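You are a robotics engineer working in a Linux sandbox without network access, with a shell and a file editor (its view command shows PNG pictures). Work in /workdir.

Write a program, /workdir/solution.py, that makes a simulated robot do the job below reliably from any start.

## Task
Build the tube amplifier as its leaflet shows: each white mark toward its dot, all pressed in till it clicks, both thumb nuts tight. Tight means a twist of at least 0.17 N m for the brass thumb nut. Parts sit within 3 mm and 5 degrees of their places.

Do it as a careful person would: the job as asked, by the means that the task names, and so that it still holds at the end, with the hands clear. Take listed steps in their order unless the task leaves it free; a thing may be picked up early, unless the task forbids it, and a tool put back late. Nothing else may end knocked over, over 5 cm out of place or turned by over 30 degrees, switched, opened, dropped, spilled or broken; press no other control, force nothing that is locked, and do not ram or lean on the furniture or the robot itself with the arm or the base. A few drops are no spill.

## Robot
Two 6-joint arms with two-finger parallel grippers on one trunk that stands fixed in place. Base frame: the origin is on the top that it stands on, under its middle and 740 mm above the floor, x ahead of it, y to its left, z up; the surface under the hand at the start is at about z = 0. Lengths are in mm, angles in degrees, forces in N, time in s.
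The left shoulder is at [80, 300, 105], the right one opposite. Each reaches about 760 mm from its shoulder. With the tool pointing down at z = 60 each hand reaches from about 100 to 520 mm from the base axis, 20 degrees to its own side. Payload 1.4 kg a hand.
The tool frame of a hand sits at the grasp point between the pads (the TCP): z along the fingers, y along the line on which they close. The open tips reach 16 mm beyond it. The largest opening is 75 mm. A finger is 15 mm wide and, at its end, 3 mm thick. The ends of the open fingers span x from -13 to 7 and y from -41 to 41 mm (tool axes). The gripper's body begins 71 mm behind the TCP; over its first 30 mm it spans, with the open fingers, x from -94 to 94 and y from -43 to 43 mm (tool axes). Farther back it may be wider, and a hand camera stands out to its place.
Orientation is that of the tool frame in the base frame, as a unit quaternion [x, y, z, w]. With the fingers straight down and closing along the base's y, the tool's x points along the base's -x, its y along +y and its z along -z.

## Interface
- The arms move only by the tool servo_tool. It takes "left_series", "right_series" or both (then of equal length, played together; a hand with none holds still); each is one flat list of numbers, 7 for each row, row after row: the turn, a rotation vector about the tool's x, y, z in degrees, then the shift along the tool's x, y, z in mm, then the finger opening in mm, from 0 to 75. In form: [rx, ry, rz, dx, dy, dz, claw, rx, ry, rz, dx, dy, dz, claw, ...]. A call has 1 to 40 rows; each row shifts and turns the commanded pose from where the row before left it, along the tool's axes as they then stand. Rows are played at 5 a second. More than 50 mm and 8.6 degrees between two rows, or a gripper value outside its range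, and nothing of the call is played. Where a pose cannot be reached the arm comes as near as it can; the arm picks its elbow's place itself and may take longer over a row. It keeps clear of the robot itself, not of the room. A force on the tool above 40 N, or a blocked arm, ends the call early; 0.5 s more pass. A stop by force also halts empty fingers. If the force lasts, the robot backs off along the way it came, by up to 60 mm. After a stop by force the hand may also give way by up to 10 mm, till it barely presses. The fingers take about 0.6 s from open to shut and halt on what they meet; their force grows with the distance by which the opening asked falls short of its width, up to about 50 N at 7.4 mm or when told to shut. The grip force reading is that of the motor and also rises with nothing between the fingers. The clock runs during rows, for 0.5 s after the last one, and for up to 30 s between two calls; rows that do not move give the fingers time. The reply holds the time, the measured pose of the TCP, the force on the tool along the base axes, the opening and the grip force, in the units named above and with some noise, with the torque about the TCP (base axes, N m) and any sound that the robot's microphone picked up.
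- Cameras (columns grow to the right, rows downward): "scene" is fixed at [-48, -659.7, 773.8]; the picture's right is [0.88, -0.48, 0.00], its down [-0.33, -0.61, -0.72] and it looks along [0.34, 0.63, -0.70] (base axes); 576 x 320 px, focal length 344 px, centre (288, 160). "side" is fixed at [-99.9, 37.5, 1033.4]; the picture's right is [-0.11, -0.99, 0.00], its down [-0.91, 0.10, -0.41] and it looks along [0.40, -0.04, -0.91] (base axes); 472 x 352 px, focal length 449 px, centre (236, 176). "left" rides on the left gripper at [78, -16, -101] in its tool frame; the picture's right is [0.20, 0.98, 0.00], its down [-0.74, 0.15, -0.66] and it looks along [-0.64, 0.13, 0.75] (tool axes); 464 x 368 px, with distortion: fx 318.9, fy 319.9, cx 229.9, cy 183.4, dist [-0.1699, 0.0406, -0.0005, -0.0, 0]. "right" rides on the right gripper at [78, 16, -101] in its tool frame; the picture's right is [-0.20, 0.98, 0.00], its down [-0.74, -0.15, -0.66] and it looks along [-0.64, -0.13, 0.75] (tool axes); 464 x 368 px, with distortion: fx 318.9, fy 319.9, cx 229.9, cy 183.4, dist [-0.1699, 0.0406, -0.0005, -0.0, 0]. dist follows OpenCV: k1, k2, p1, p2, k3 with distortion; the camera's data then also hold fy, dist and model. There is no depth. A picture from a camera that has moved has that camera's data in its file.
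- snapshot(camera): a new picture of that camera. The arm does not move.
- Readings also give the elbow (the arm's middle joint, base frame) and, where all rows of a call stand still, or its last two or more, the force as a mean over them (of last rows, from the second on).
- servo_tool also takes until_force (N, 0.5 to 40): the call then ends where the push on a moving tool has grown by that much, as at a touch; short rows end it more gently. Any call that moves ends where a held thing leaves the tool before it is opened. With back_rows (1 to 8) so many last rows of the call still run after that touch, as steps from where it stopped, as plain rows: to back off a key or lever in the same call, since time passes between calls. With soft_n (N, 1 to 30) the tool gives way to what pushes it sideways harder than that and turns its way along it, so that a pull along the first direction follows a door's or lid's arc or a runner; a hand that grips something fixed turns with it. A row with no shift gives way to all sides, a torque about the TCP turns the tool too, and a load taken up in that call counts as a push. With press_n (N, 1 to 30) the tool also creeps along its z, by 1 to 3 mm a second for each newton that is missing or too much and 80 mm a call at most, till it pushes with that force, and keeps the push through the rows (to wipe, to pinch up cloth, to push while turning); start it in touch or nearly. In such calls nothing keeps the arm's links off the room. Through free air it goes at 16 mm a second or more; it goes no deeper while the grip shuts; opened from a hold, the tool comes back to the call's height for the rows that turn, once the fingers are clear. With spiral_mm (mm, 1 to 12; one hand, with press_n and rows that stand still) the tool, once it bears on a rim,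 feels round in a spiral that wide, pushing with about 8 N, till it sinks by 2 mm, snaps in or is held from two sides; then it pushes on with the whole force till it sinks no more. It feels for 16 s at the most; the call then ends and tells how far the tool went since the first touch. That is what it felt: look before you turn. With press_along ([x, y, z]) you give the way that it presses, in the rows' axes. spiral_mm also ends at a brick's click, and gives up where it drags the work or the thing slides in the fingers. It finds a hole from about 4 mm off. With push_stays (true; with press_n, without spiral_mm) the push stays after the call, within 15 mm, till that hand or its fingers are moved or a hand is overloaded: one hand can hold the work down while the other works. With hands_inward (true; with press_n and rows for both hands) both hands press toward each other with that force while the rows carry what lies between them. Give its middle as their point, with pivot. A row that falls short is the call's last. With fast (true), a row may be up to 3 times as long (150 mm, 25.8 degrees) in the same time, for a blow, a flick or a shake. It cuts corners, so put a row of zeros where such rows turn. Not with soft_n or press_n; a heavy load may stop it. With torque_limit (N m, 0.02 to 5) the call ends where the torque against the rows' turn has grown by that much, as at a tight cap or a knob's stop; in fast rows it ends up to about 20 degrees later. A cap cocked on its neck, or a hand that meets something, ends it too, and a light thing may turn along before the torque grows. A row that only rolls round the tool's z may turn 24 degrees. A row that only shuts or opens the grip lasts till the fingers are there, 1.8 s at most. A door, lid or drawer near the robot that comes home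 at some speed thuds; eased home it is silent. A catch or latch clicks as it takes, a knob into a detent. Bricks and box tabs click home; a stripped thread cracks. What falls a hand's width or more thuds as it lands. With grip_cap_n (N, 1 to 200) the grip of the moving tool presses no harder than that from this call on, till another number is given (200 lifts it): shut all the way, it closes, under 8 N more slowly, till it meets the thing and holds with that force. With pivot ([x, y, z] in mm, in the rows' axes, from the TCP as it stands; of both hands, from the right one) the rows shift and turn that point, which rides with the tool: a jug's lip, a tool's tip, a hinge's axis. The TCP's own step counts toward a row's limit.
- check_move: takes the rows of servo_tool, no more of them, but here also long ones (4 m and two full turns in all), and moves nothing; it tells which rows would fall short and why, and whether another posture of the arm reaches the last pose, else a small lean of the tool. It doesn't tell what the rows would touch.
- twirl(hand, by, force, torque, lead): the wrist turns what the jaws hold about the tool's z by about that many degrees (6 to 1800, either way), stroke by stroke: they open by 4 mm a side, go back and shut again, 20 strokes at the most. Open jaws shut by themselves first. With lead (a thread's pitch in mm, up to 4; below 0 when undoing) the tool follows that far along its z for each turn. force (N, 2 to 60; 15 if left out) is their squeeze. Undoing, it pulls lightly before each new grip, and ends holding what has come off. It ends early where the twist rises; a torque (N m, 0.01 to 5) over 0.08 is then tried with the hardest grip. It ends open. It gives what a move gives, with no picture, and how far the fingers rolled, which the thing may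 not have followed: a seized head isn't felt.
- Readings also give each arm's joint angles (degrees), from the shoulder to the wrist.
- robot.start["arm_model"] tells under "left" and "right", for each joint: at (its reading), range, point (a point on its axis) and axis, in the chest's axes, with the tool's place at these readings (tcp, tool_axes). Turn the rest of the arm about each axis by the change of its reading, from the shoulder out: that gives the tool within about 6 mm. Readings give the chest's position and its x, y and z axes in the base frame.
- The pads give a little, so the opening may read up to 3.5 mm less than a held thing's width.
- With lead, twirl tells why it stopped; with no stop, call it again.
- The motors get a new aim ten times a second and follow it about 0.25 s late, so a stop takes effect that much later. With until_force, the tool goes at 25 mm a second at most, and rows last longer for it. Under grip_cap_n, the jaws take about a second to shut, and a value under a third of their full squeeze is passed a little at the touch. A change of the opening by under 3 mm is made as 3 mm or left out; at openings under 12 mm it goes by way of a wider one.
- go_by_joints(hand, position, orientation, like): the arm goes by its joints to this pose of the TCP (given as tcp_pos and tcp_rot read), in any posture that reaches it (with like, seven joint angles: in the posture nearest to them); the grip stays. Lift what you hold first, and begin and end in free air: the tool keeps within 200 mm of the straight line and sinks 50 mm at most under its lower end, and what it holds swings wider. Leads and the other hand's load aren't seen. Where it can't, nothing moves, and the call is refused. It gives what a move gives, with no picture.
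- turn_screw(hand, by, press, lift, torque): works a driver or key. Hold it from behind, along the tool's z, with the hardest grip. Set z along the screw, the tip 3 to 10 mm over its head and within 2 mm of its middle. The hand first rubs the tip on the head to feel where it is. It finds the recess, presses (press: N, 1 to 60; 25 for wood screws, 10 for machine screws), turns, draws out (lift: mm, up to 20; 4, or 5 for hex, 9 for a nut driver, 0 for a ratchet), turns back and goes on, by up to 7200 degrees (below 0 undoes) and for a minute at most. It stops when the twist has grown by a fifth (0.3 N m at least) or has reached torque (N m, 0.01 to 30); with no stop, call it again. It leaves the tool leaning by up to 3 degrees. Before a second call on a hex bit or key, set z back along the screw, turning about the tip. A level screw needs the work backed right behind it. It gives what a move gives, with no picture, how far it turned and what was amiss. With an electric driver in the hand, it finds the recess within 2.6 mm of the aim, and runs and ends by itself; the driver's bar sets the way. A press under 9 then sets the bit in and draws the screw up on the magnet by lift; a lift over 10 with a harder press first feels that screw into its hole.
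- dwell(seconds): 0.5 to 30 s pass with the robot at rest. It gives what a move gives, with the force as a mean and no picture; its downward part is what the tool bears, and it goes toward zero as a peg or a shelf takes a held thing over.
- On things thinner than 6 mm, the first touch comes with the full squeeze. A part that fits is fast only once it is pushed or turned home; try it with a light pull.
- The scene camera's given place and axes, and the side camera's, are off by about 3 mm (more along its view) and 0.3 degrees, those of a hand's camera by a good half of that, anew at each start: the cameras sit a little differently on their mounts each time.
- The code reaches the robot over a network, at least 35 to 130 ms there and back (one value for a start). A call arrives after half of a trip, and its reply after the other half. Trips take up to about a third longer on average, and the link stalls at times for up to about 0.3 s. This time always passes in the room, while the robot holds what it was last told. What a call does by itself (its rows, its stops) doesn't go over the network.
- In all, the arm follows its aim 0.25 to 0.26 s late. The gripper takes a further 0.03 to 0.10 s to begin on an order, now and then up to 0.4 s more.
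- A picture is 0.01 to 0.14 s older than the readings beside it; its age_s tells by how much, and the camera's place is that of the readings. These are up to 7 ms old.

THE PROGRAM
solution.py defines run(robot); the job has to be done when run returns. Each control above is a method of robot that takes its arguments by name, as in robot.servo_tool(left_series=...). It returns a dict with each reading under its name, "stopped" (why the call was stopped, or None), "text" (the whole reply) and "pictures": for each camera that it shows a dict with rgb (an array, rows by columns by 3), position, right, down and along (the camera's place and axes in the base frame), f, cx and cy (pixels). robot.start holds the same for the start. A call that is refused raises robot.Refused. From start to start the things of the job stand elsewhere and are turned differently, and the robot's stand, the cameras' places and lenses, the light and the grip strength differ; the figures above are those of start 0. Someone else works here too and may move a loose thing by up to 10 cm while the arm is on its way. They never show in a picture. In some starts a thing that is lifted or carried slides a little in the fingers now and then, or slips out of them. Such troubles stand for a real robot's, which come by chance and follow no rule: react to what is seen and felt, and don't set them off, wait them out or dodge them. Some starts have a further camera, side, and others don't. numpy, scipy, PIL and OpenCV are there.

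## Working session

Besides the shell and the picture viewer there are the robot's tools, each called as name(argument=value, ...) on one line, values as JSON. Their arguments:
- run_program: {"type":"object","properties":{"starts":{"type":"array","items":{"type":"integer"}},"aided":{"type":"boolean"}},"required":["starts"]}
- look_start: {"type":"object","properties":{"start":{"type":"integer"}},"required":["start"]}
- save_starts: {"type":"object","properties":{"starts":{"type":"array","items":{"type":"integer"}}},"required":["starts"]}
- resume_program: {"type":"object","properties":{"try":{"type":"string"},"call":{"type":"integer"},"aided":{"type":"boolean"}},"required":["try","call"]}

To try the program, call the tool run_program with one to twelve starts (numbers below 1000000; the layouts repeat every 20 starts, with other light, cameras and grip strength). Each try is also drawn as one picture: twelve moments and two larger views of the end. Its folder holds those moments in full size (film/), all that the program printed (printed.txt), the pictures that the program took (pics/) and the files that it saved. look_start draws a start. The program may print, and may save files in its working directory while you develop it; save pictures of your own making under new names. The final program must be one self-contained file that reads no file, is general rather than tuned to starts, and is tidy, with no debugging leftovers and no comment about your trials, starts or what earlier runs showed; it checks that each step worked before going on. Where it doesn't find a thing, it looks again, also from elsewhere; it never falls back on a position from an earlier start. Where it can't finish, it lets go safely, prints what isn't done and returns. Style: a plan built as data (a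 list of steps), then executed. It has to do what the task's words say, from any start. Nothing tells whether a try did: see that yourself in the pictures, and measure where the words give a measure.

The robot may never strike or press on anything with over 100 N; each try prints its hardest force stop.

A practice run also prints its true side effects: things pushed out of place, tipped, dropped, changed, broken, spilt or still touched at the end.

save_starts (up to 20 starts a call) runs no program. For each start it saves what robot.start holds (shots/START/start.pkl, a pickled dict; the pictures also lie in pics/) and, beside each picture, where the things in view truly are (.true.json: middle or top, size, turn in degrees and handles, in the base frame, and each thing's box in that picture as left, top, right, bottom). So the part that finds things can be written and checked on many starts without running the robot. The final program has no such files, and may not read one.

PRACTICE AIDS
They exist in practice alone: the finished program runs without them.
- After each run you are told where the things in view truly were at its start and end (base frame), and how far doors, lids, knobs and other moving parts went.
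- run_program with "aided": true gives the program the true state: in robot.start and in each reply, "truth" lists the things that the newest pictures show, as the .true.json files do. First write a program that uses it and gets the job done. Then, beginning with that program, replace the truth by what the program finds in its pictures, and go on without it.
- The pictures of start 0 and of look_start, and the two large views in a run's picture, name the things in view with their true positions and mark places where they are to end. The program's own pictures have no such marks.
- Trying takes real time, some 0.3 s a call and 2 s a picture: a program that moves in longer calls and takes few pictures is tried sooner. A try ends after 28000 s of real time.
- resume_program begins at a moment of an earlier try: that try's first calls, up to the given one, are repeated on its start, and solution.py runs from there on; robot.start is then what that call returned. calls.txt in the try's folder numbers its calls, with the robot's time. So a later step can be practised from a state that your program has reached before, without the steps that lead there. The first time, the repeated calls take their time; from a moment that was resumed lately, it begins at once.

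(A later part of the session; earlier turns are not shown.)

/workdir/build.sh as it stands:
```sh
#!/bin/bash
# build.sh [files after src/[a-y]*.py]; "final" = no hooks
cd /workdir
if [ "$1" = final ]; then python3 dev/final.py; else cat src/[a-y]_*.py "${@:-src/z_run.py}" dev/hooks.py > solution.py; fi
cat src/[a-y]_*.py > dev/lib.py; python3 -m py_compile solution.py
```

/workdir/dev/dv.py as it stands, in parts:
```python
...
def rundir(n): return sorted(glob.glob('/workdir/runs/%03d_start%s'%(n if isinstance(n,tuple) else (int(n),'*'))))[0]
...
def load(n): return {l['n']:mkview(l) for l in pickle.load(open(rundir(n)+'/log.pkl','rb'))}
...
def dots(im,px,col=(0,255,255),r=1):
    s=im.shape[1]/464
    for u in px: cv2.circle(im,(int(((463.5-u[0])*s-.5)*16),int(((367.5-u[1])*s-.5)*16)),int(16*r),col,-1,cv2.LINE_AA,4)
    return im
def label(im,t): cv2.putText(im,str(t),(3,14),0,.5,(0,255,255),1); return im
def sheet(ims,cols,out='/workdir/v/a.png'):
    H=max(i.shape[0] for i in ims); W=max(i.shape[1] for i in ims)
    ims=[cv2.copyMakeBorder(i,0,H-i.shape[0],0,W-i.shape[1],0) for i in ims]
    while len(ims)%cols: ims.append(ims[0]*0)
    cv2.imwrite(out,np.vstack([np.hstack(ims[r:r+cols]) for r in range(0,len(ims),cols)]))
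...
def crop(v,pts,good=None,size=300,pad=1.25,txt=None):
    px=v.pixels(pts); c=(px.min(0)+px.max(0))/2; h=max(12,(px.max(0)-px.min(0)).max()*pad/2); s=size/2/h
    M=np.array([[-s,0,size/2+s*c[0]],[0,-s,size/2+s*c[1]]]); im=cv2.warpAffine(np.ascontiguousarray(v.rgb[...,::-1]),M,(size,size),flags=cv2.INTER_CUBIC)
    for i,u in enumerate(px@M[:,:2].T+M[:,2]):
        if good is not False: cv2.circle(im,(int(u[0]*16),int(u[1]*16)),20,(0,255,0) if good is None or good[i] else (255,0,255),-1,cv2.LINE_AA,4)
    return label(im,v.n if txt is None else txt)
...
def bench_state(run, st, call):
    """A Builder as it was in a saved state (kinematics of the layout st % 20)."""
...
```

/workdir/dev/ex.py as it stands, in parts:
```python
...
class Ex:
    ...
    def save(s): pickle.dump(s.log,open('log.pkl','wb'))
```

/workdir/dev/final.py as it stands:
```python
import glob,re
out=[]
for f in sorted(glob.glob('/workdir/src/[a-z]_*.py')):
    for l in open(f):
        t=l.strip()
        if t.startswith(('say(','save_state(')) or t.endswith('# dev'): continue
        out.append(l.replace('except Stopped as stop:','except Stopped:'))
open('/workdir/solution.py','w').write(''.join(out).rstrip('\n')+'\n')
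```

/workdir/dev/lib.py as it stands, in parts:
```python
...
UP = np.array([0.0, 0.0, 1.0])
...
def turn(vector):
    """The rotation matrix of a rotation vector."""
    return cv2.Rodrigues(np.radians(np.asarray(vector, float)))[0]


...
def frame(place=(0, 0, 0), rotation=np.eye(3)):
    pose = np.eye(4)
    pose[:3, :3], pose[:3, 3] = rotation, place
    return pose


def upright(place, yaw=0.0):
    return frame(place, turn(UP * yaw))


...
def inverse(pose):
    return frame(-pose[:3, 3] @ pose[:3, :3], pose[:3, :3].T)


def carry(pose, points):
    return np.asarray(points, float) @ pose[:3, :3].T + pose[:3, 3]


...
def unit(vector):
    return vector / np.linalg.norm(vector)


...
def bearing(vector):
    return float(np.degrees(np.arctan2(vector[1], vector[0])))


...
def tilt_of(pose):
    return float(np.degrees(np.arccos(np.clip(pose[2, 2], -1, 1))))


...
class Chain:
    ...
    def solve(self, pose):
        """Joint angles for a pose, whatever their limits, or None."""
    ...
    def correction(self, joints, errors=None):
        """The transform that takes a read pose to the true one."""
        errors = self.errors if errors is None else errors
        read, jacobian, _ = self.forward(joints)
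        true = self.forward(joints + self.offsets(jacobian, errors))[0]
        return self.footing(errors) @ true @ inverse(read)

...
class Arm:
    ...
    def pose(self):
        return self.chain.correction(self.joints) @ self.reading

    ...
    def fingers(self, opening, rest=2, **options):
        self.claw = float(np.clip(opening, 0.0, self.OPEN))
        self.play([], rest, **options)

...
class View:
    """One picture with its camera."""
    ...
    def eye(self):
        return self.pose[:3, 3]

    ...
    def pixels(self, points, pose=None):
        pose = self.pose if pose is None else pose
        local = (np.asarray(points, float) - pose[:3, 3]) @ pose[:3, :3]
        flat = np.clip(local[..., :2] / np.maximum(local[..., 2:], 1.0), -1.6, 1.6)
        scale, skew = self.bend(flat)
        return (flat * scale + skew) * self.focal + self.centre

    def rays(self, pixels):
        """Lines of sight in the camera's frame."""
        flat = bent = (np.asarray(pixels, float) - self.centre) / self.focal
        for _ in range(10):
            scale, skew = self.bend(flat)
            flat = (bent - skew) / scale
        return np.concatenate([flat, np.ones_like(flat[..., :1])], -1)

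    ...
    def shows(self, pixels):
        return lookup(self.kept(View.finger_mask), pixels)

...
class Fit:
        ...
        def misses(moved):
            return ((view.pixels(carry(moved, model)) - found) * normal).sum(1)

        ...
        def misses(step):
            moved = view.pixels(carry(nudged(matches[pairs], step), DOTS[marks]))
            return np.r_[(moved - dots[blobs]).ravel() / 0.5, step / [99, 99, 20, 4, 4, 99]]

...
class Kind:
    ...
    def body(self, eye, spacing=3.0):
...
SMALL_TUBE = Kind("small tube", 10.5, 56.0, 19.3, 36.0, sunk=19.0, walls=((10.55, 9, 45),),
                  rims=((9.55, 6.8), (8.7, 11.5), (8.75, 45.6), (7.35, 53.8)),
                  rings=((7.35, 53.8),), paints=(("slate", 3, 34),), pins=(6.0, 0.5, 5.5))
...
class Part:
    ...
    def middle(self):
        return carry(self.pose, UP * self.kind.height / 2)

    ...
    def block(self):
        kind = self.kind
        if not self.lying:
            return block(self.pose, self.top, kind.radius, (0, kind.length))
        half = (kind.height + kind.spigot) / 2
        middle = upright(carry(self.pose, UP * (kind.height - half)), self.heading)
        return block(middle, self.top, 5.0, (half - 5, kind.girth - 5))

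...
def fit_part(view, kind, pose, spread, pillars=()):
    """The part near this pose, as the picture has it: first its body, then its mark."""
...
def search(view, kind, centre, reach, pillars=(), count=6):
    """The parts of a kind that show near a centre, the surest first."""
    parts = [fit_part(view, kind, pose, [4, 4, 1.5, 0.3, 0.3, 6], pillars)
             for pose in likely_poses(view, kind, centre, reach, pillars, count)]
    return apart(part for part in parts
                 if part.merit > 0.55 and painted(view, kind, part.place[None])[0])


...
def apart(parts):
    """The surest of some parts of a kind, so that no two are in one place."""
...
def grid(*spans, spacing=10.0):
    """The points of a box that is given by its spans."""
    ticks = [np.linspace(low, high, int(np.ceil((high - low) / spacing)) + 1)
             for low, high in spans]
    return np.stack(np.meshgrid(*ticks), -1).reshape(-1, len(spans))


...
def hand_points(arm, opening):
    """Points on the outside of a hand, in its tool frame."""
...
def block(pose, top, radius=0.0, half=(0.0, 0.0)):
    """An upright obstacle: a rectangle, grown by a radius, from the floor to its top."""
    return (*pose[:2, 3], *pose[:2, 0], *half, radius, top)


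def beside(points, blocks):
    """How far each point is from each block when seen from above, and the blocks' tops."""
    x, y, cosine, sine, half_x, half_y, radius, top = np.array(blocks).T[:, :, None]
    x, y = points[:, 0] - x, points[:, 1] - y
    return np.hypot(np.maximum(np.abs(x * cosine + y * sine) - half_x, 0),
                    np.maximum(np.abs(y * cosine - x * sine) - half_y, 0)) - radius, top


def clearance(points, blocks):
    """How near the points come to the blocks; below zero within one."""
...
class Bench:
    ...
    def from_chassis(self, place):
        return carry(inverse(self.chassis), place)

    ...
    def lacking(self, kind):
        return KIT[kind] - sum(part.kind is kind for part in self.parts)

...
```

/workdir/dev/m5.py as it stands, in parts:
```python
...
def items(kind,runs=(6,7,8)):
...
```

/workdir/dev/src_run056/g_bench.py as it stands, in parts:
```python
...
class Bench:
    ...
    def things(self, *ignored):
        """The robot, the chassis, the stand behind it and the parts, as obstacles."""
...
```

View /workdir/v/a.png

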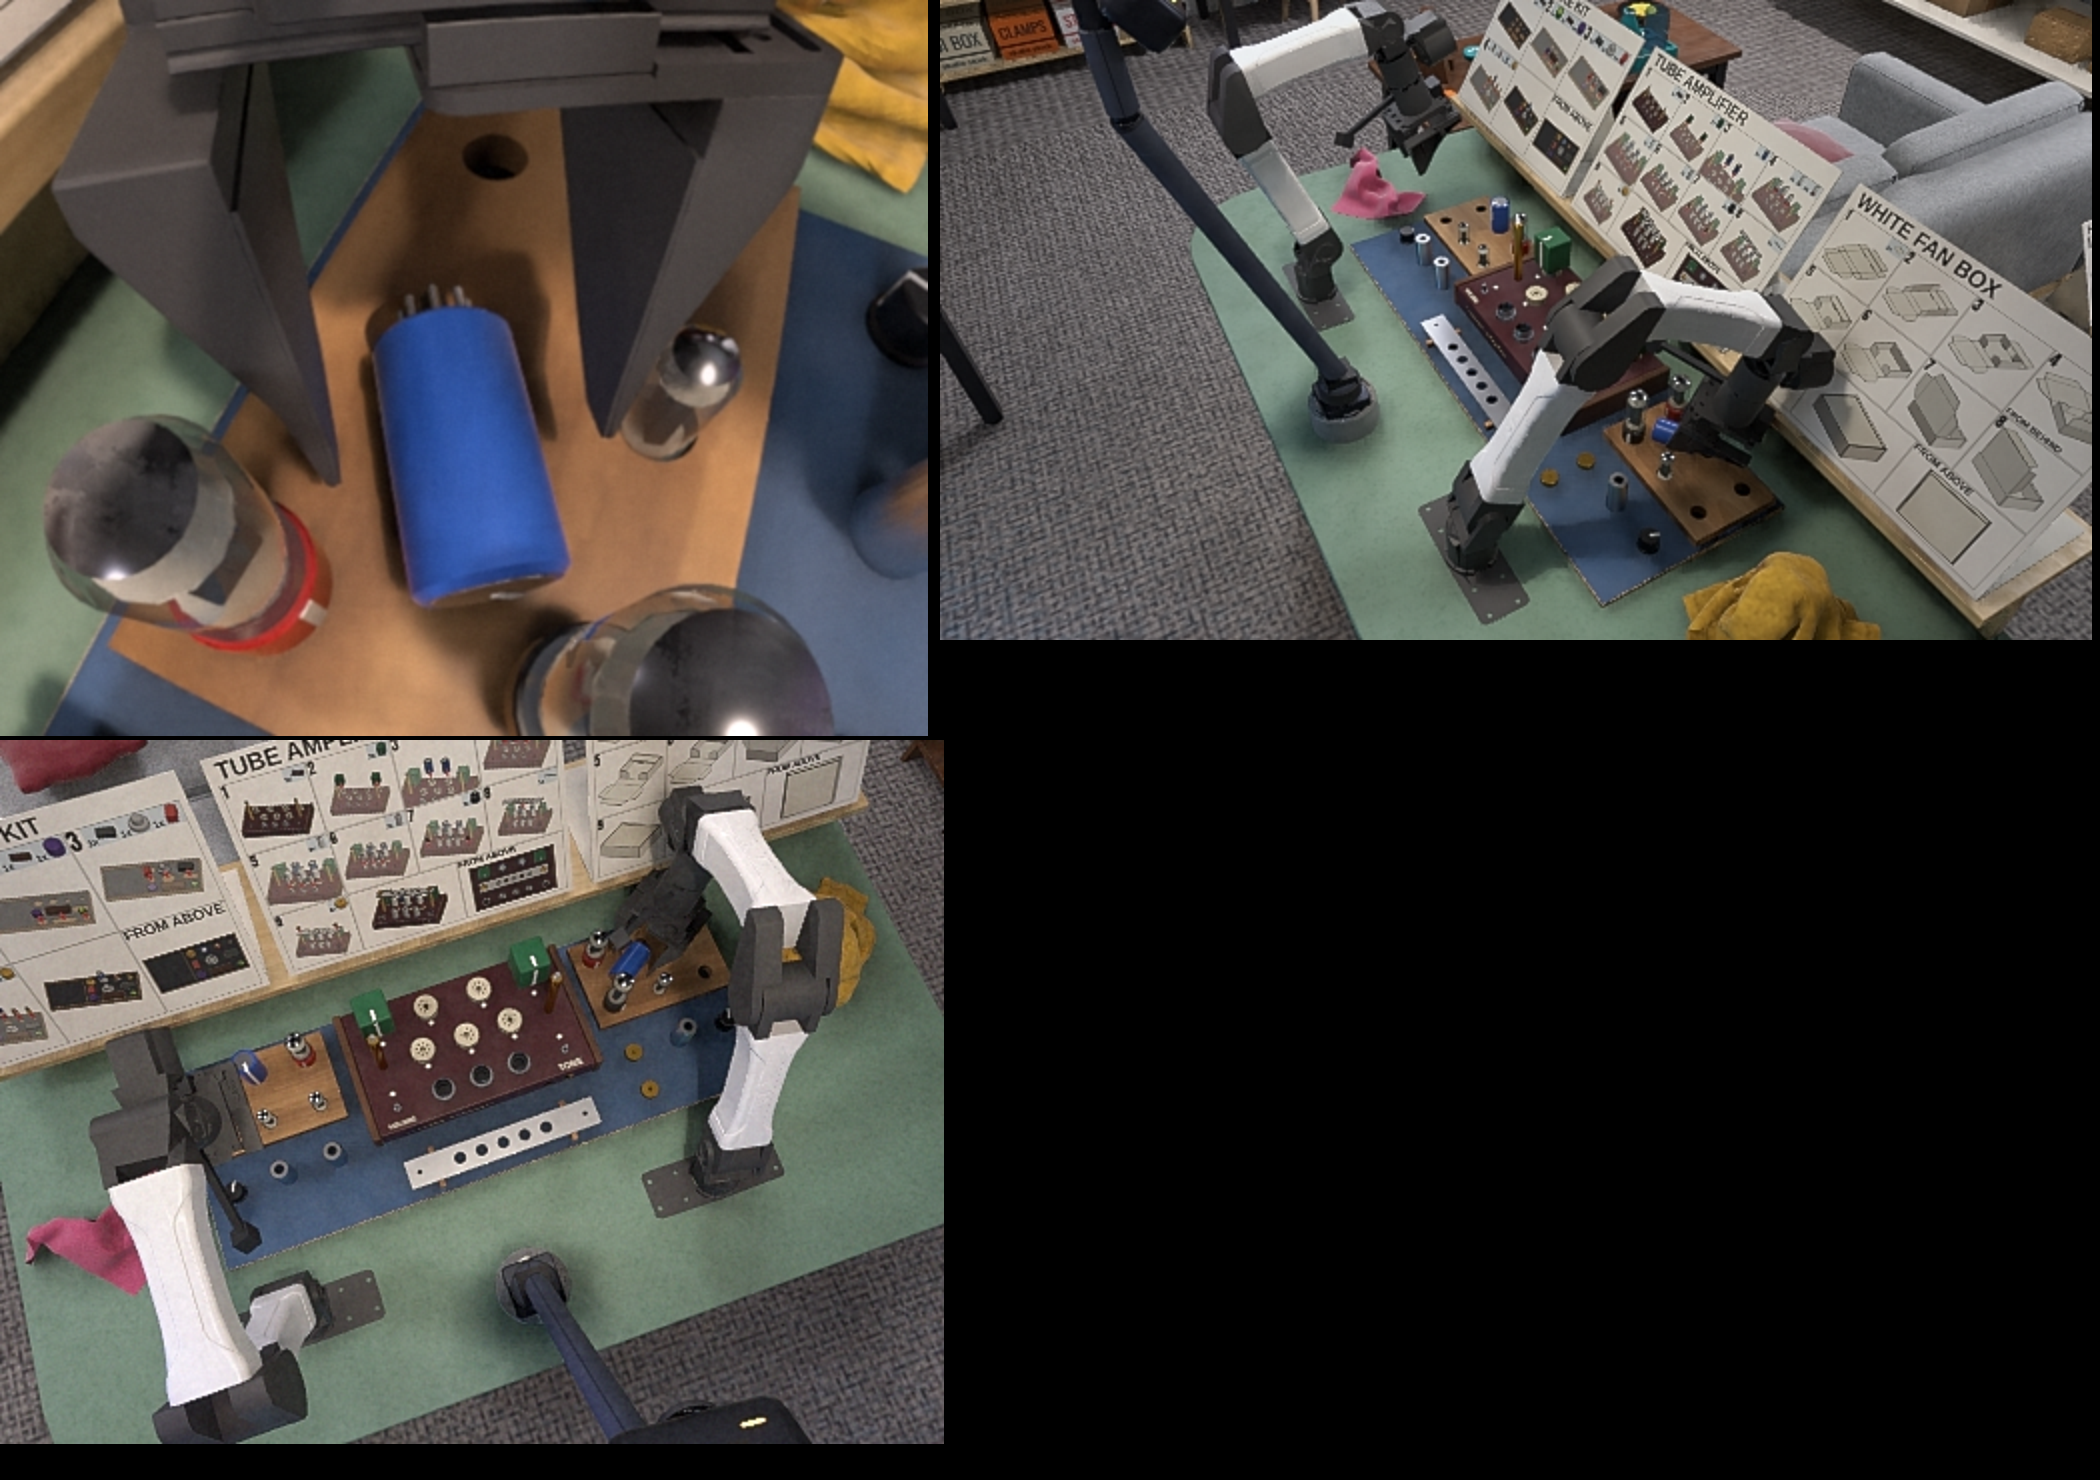

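```bash
cd /workdir; python3 - <<'E'
import json,glob
names=set()
for f in glob.glob('shots/*/pics/*.true.json'):
    d=json.load(open(f)); d=d if isinstance(d,list) else d.get('things',d)
    for t in d: names.add(t['name'] if isinstance(t,dict) else t)
print(names); print(glob.glob('shots/4/pics/*'))
E
python3 - <<'E'
from PIL import Image
import glob
im=Image.new('RGB',(1728,1280))
for k,s in enumerate((0,3,7,12)):
    i=Image.open(glob.glob(f'/workdir/shots/{s}/pics/*scene.png')[0]).convert('RGB').crop((144,0,576,320)).resize((864,640),Image.BICUBIC); im.paste(i,((k%2)*864,(k//2)*640))
im.save('/workdir/v/a.png')
E
```

```text
{'control knob', 'small tube', 'output transformer', 'red-based power tube', 'tube shield', 'black-based rectifier tube', 'can capacitor', 'amplifier chassis', 'guard bar'}
['shots/4/pics/000_scene.png', 'shots/4/pics/000_left.json', 'shots/4/pics/000_left.png', 'shots/4/pics/000_side.true.json', 'shots/4/pics/000_scene.json', 'shots/4/pics/000_scene.true.json', 'shots/4/pics/000_right.true.json', 'shots/4/pics/000_right.png', 'shots/4/pics/000_left.true.json', 'shots/4/pics/000_side.json', 'shots/4/pics/000_right.json', 'shots/4/pics/000_side.png']
```

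View /workdir/v/a.png

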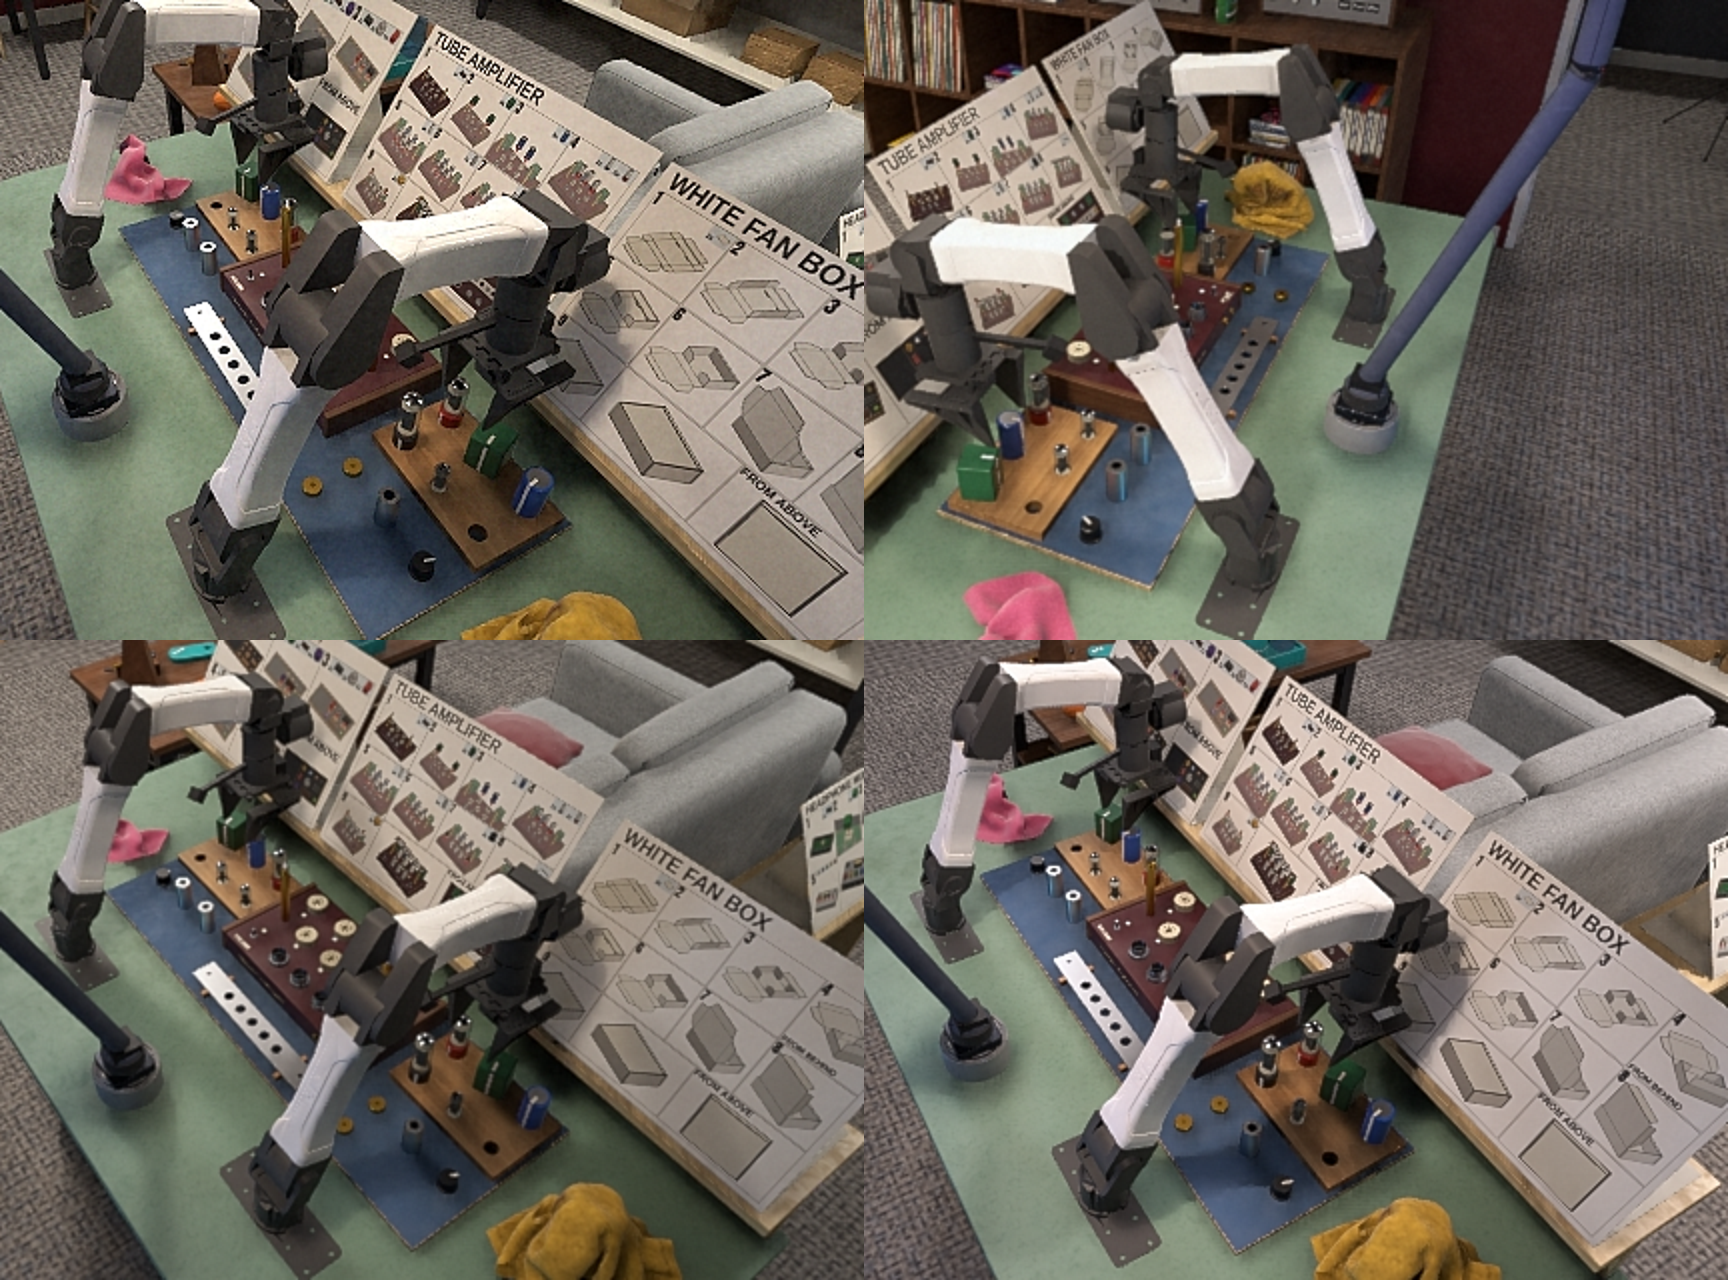

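```bash
cd /workdir; ./p <<'E'
V=load((55,273)); B=bench_state(55,273,717); C=B.chassis
sel=[]
for n,v in V.items():
    if n<30: continue
    pts=carry(C,np.array([[140,y,35] for y in range(-450,451,30)]))
    s=v.shows(v.pixels(pts)).sum()
    if s>=5: sel.append((n,B.from_chassis(v.eye).round(),s))
print(len(sel)); 
e=np.array([s[1] for s in sel]); ang=np.degrees(np.arctan2(e[:,2]-35,140-e[:,0])); o=np.argsort(ang)
pick=[sel[i] for i in o[np.linspace(0,len(o)-1,6).astype(int)]]; print(pick, ang[o[[0,-1]]])
ims=[]
for n,_,_ in pick:
    v=V[n]; im=big(v,1.5)
    for (x,z),col in (((140,100),(0,255,255)),((140,80),(255,0,255)),((190,100),(0,255,0))):
        dots(im,v.pixels(carry(C,np.array([[x,y,z-60.2] for y in range(-600,601,12)]))),col,1.2)
    ims.append(label(im,n))
sheet(ims,3)
E
```

```text
118
[(905, array([-255.,   37.,   31.]), np.int64(9)), (383, array([-161.,   22.,  125.]), np.int64(10)), (42, array([-249.,  198.,  195.]), np.int64(7)), (36, array([-148.,  396.,  204.]), np.int64(8)), (148, array([-36.,  -6., 164.]), np.int64(10)), (717, array([ -12., -196.,  199.]), np.int64(12))] [-0.58 47.17]
```

View /workdir/v/a.png

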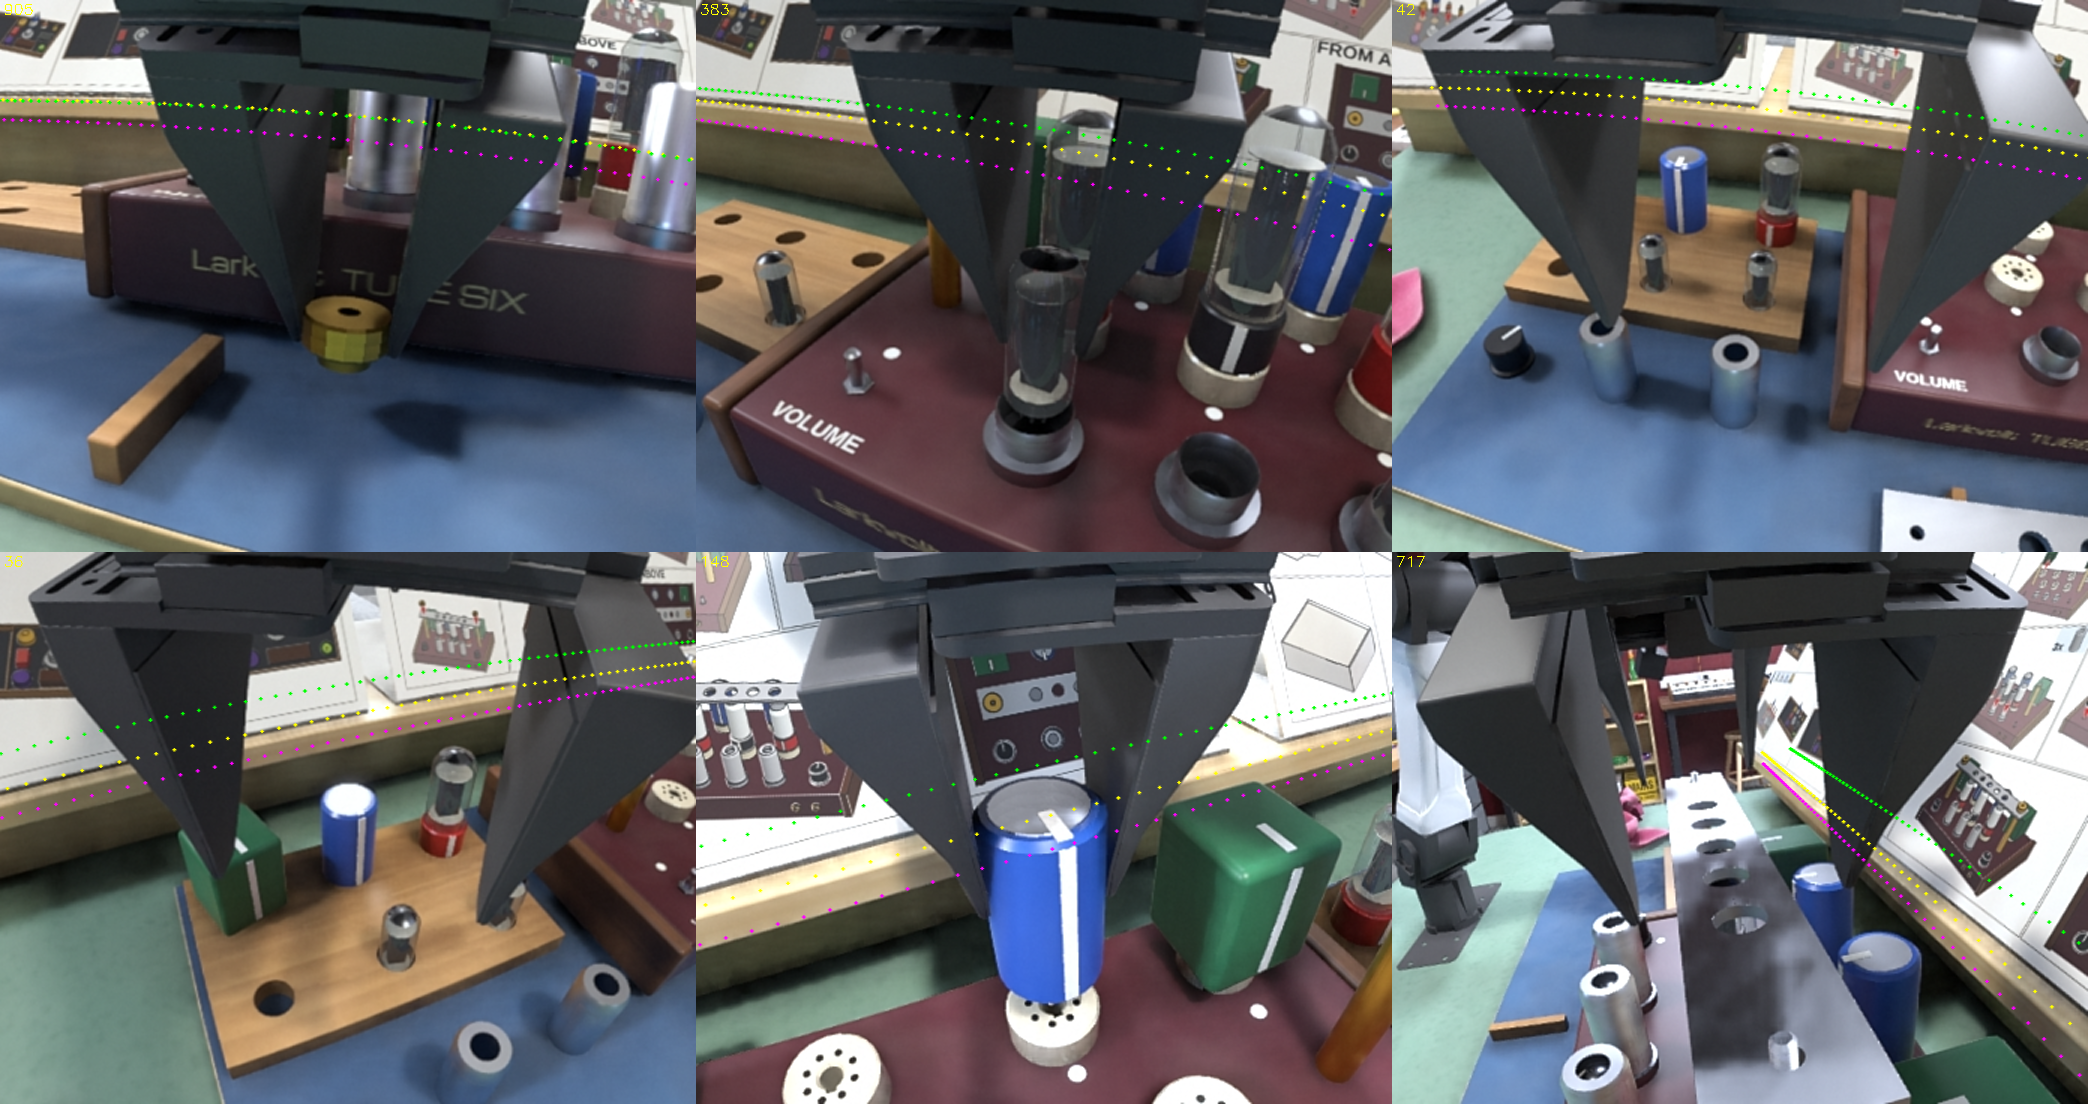

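```bash
cd /workdir; ./p <<'E'
import json
from PIL import Image
def fv(f):
    d=json.load(open(f+'.json')); d['rgb']=np.array(Image.open(f+'.png').convert('RGB')); return View(d)
S=fv('/workdir/runs/057_start304/pics/228_scene'); D=fv('/workdir/runs/057_start304/pics/229_side')
C=upright((352,-27,0),1.0)
# top-left corner of the middle leaflet, and its bottom-left
for a,b in ((((1657-940)/2,47/2),(200/2,(760-740)/2)),(((1567-940)/2,205/2),(292/2,(975-740)/2))):
    A=np.zeros((3,3)); r=np.zeros(3)
    for v,u in ((S,a),(D,b)):
        d=unit(v.rays(np.array(u))@v.pose[:3,:3].T); M=np.eye(3)-np.outer(d,d); A+=M; r+=M@v.eye
    print(carry(inverse(C),np.linalg.solve(A,r)))
B=bench_state(55,273,717); spot=B.on_chassis
new=[block(spot(335,0),101,half=(200,2000)),block(spot(360,0),135,half=(200,2000))]
for st in (273,274,275):
    B=bench_state(55,st,max(int(f.split('/')[-1][:-4]) for f in glob.glob(rundir((55,st))+'/state/*.pkl'))); spot=B.on_chassis
    new=[block(spot(335,0),101,half=(200,2000)),block(spot(360,0),135,half=(200,2000))]
    out=[]
    for n,h,poses,aim,j,rd,part,who in pk((55,st),'joints'):
        a=B.arms[h]; P=a.chain.correction(j)@rd
        c=[clearance(carry(P,hand_points(a,60)),[b]) for b in new]
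        if min(c)<25: out.append((n,who,round(c[0]),round(c[1])))
    print(st,out)
E
```

```text
[303.91 201.38 368.49]
[148.16 202.55 114.6 ]
273 [(63, 'pick', 22, 21), (64, 'settle', 21, 20), (65, 'settle', 21, 20), (66, 'settle', 21, 20), (67, 'pick', 21, 20), (101, 'pick', 29, 25), (103, 'pick', 15, 10), (104, 'settle', 14, 9), (105, 'settle', 13, 8), (106, 'settle', 13, 8), (107, 'pick', 13, 9), (108, 'pick', 28, 24)]
274 [(63, 'pick', 20, 19), (64, 'settle', 19, 17), (65, 'settle', 18, 16), (66, 'pick', 17, 15), (101, 'pick', 27, 23), (103, 'pick', 15, 10), (104, 'settle', 14, 10), (105, 'settle', 14, 10), (106, 'settle', 14, 10), (107, 'pick', 14, 9), (108, 'pick', 29, 24), (140, 'pick', 17, 13), (141, 'settle', 16, 12), (142, 'pick', 16, 12)]
275 [(61, 'pick', 29, 25), (63, 'pick', 17, 12), (64, 'settle', 15, 11), (65, 'settle', 15, 11), (66, 'pick', 15, 11), (67, 'pick', 29, 25), (99, 'pick', 27, 24), (101, 'pick', 15, 11), (102, 'settle', 15, 10), (103, 'settle', 15, 10), (104, 'settle', 15, 10), (105, 'pick', 13, 8), (106, 'pick', 29, 24), (140, 'pick', 24, 22), (141, 'settle', 23, 20), (142, 'settle', 20, 18), (143, 'pick', 20, 17)]
```

```bash
cd /workdir; cp -r src dev/src_run056b
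./p <<'E'
sub('g_bench','''FURTHER_SPOTS = [(-250, 90, 0), (-210, 190, -20), (0, 80, 0), (60, 430, 20)]
''','''FURTHER_SPOTS = [(-250, 90, 0), (-210, 190, -20), (0, 80, 0), (60, 430, 20)]
# The spans, in the chassis' frame, of where a part may get to.
BENCH = ((-330, 175), (-540, 540))
# The leaflets' shelf and their slope as steps: how far behind the chassis' middle, and how high.
SHELF = [(137, 101), (160, 120), (175, 150), (190, 500)]
''')
sub('g_bench','''        # The parts as they were first seen, and those that have since gone astray.
        self.layout, self.missed = [], []
''','''        # The parts as they were first seen, those to be looked for, and all that were ever missed.
        self.layout, self.missed, self.misses = [], [], []
''')
sub('g_bench','''"""The robot, the chassis, the stand behind it and the parts, as obstacles."""''','''"""The robot, the chassis, the shelf behind it and the parts, as obstacles."""''')
sub('g_bench','''                  block(spot(400, 0), 500, half=(210, 2000))]''','''                  *(block(spot(x + 200, 0), top, half=(200, 2000)) for x, top in SHELF)]''')
sub('g_bench','''        return (not sunk and underside < ground + 32
''','''        inside = all(low < at < high for at, (low, high) in zip(self.from_chassis(middle[0]), BENCH))
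        aside, top = aside[top != SHELF[0][1]], top[top != SHELF[0][1]]
        return (inside and not sunk and underside < ground + 32
''')
sub('g_bench','grid((-330, 175), (-540, 540), (0, 0), spacing=2.5)','grid(*BENCH, (0, 0), spacing=2.5)')
E
grep -n "is_free" -A12 src/g_bench.py | head -30
```

```text
209:    def is_free(self, part):
210-        """Whether a part could be here, given all else that is known."""
211-        kind, middle = part.kind, part.middle[None]
212-        underside = middle[0, 2] - (kind.girth if part.lying else kind.height / 2)
213-        (aside, top), ground = beside(middle, self.things(part)), self.ground(middle)[0, 2]
214-        sunk = not part.lying and underside < min(ground, kind.stands) - 5
215-        inside = all(low < at < high for at, (low, high) in zip(self.from_chassis(middle[0]), BENCH))
216-        aside, top = aside[top != SHELF[0][1]], top[top != SHELF[0][1]]
217-        return (inside and not sunk and underside < ground + 32
218-                and not ((aside < 0.6 * kind.girth) & (top > underside + 8)).any())
219-
220-    def standing_in(self, views, kind, level, near, spread):
221-        """The parts of a kind, other than the known ones, that these views show on a level."""
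--
227:            seen += [part for part in found if self.is_free(part)
228-                     and not hidden(view.eye, 1.3 * part.middle - 0.3 * view.eye, known)]
229-        return [replace(part, merit=sum(other.merit - 0.45 for other in seen
230-                                        if np.linalg.norm(other.place - part.place) < spread))
231-                for part in apart(seen)]
232-
233-    def lying_in(self, views, kind, near):
234-        """The parts of a kind that these views show lying."""
235-        places = carry(self.chassis, grid(*BENCH, (0, 0), spacing=2.5))
236-        if near is not None:
237-            places = places[np.linalg.norm((places - near)[:, :2], axis=1) < 200]
238:        return filter(self.is_free, search_fallen(views, kind, self.ground(places), self.pillars()))
239-
240-    def look_closely(self, part):
241-        """A fallen part as close looks from three sides have it; None if it does not show."""
242-        kind, pillars = part.kind, self.pillars(part)
```

```bash
cd /workdir; ./p <<'E'
cut('g_bench','''        (aside, top), ground = beside(middle, self.things(part)), self.ground(middle)[0, 2]''','''    def standing_in''','''        aside, top = beside(middle, self.things(part, shelf=()))
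        ground, place = self.ground(middle)[0, 2], self.from_chassis(part.middle)
        sunk = not part.lying and underside < min(ground, kind.stands) - 5
        return (all(low < at < high for at, (low, high) in zip(place, BENCH))
                and not sunk and underside < ground + 32
                and not ((aside < 0.6 * kind.girth) & (top > underside + 8)).any())

''')
sub('g_bench','def things(self, *ignored):','def things(self, *ignored, shelf=SHELF):')
sub('g_bench','for x, top in SHELF)]','for x, top in shelf)]')
sub('g_bench','''        found = sorted(apart(found), key=lambda part: -part.merit - 0.35 * part.lying)
''','''        found = sorted(apart(found), key=lambda part: (
            self.deceives(part), -part.merit - 0.35 * part.lying))
''')
sub('g_bench','''        self.missed.append(part)

''','''        self.missed.append(part)
        self.misses.append(part)

    def deceives(self, part):
        """Whether such a part has been missed at this place more than once."""
        return sum(other.kind is part.kind and np.linalg.norm(other.middle - part.middle) < 12
                   for other in self.misses) > 1

''')
sub('g_bench','''                if self.lacking(part.kind):
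                    point =''','''                if self.lacking(part.kind) and not self.deceives(part):
                    point =''')
sub('j_nuts','arm.fingers(max(arm.opening + 12, arm.claw))','arm.fingers(arm.claw or arm.opening + 12)')
sub('e_parts','''        if not self.lying:
            return block(self.pose, self.top, kind.radius, (0, kind.length))
''','''        if not self.lying:
            return block(self.pose, self.top, kind.radius, (0, kind.length))
        if self.tumbled:
            return block(frame(self.middle), self.top, kind.radius)
''')
sub('e_search','''def likely_falls(''','''def search_leaning(view, kind, place, pillars):
    """The part that shows leaning in a wide hole of its rack, near a place; as a list."""
    pivots = (frame(UP * height) for height in (kind.depth / 2, kind.grip))
    poses = (frame(place, turn(UP * heading)) @ pivot @ frame((0, 0, 0), turn([0, 12, 0]))
             @ inverse(pivot) for pivot in pivots for heading in range(0, 360, 45))
    parts = [fit_part(view, kind, pose, [3, 3, 1, 3, 3, 6], pillars) for pose in poses if kind.sunk]
    return apart(part for part in parts if part.merit > 0.6)


def likely_falls(''')
E
./build.sh; ./p <<'E'
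ims=[]
for n in (189,191,298,302,313,320,343,345,369,557,559,732,734,800,804,856,907,909):
    v=pv('056_start304',n)
    best=[]
    # the as-read pose is some mm off: try places round the true hole
    t=time.time()
    c=np.array([345,-330,9.])
    U=search(v,SMALL_TUBE,c,25,[],4); Up=search(v,SMALL_TUBE.plain,c,25,[],4)
    L=apart([p for d in grid((-16,16),(-16,16),(0,0),spacing=8) for p in search_leaning(v,SMALL_TUBE,c+d,[])])
    print(n,'upright',[(p.place.round().tolist(),round(p.merit,2)) for p in U[:1]+Up[:1]],'lean',[(p.place.round().tolist(),round(tilt_of(p.pose)),round(bearing(p.pose[:3,2])),round(p.merit,2)) for p in L[:2]],round(time.time()-t,1))
    P=(L or U or [Part(SMALL_TUBE,upright(c))])[0].pose
    ims.append(crop(v,carry(P,SMALL_TUBE.body(carry(inverse(P),v.eye))[:,:3]),None if L else False,300,1.8))
sheet(ims,6)
E
```

```text
189 upright [] lean [] 1.6
191 upright [] lean [([348.0, -325.0, 10.0], 11, -128, 0.64)] 2.0
298 upright [] lean [] 1.4
302 upright [] lean [([355.0, -320.0, 9.0], 15, -137, 0.83)] 2.4
313 upright [] lean [] 1.9
320 upright [] lean [([344.0, -331.0, 9.0], 16, -138, 0.89)] 2.2
343 upright [] lean [([339.0, -310.0, 10.0], 16, -157, 0.88)] 1.8
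345 upright [] lean [] 2.0
369 upright [] lean [([331.0, -312.0, 9.0], 10, -119, 0.63)] 0.5
557 upright [] lean [([348.0, -320.0, 10.0], 16, -95, 0.71)] 2.4
559 upright [([334.0, -335.0, 9.0], 0.59)] lean [([346.0, -329.0, 9.0], 11, -174, 0.71)] 2.4
732 upright [] lean [([347.0, -320.0, 10.0], 14, -97, 0.79)] 2.3
734 upright [] lean [] 1.7
800 upright [] lean [] 0.2
804 upright [] lean [] 0.2
856 upright [] lean [([341.0, -324.0, 9.0], 16, -136, 0.74)] 2.4
907 upright [] lean [] 0.2
909 upright [] lean [] 0.2
```

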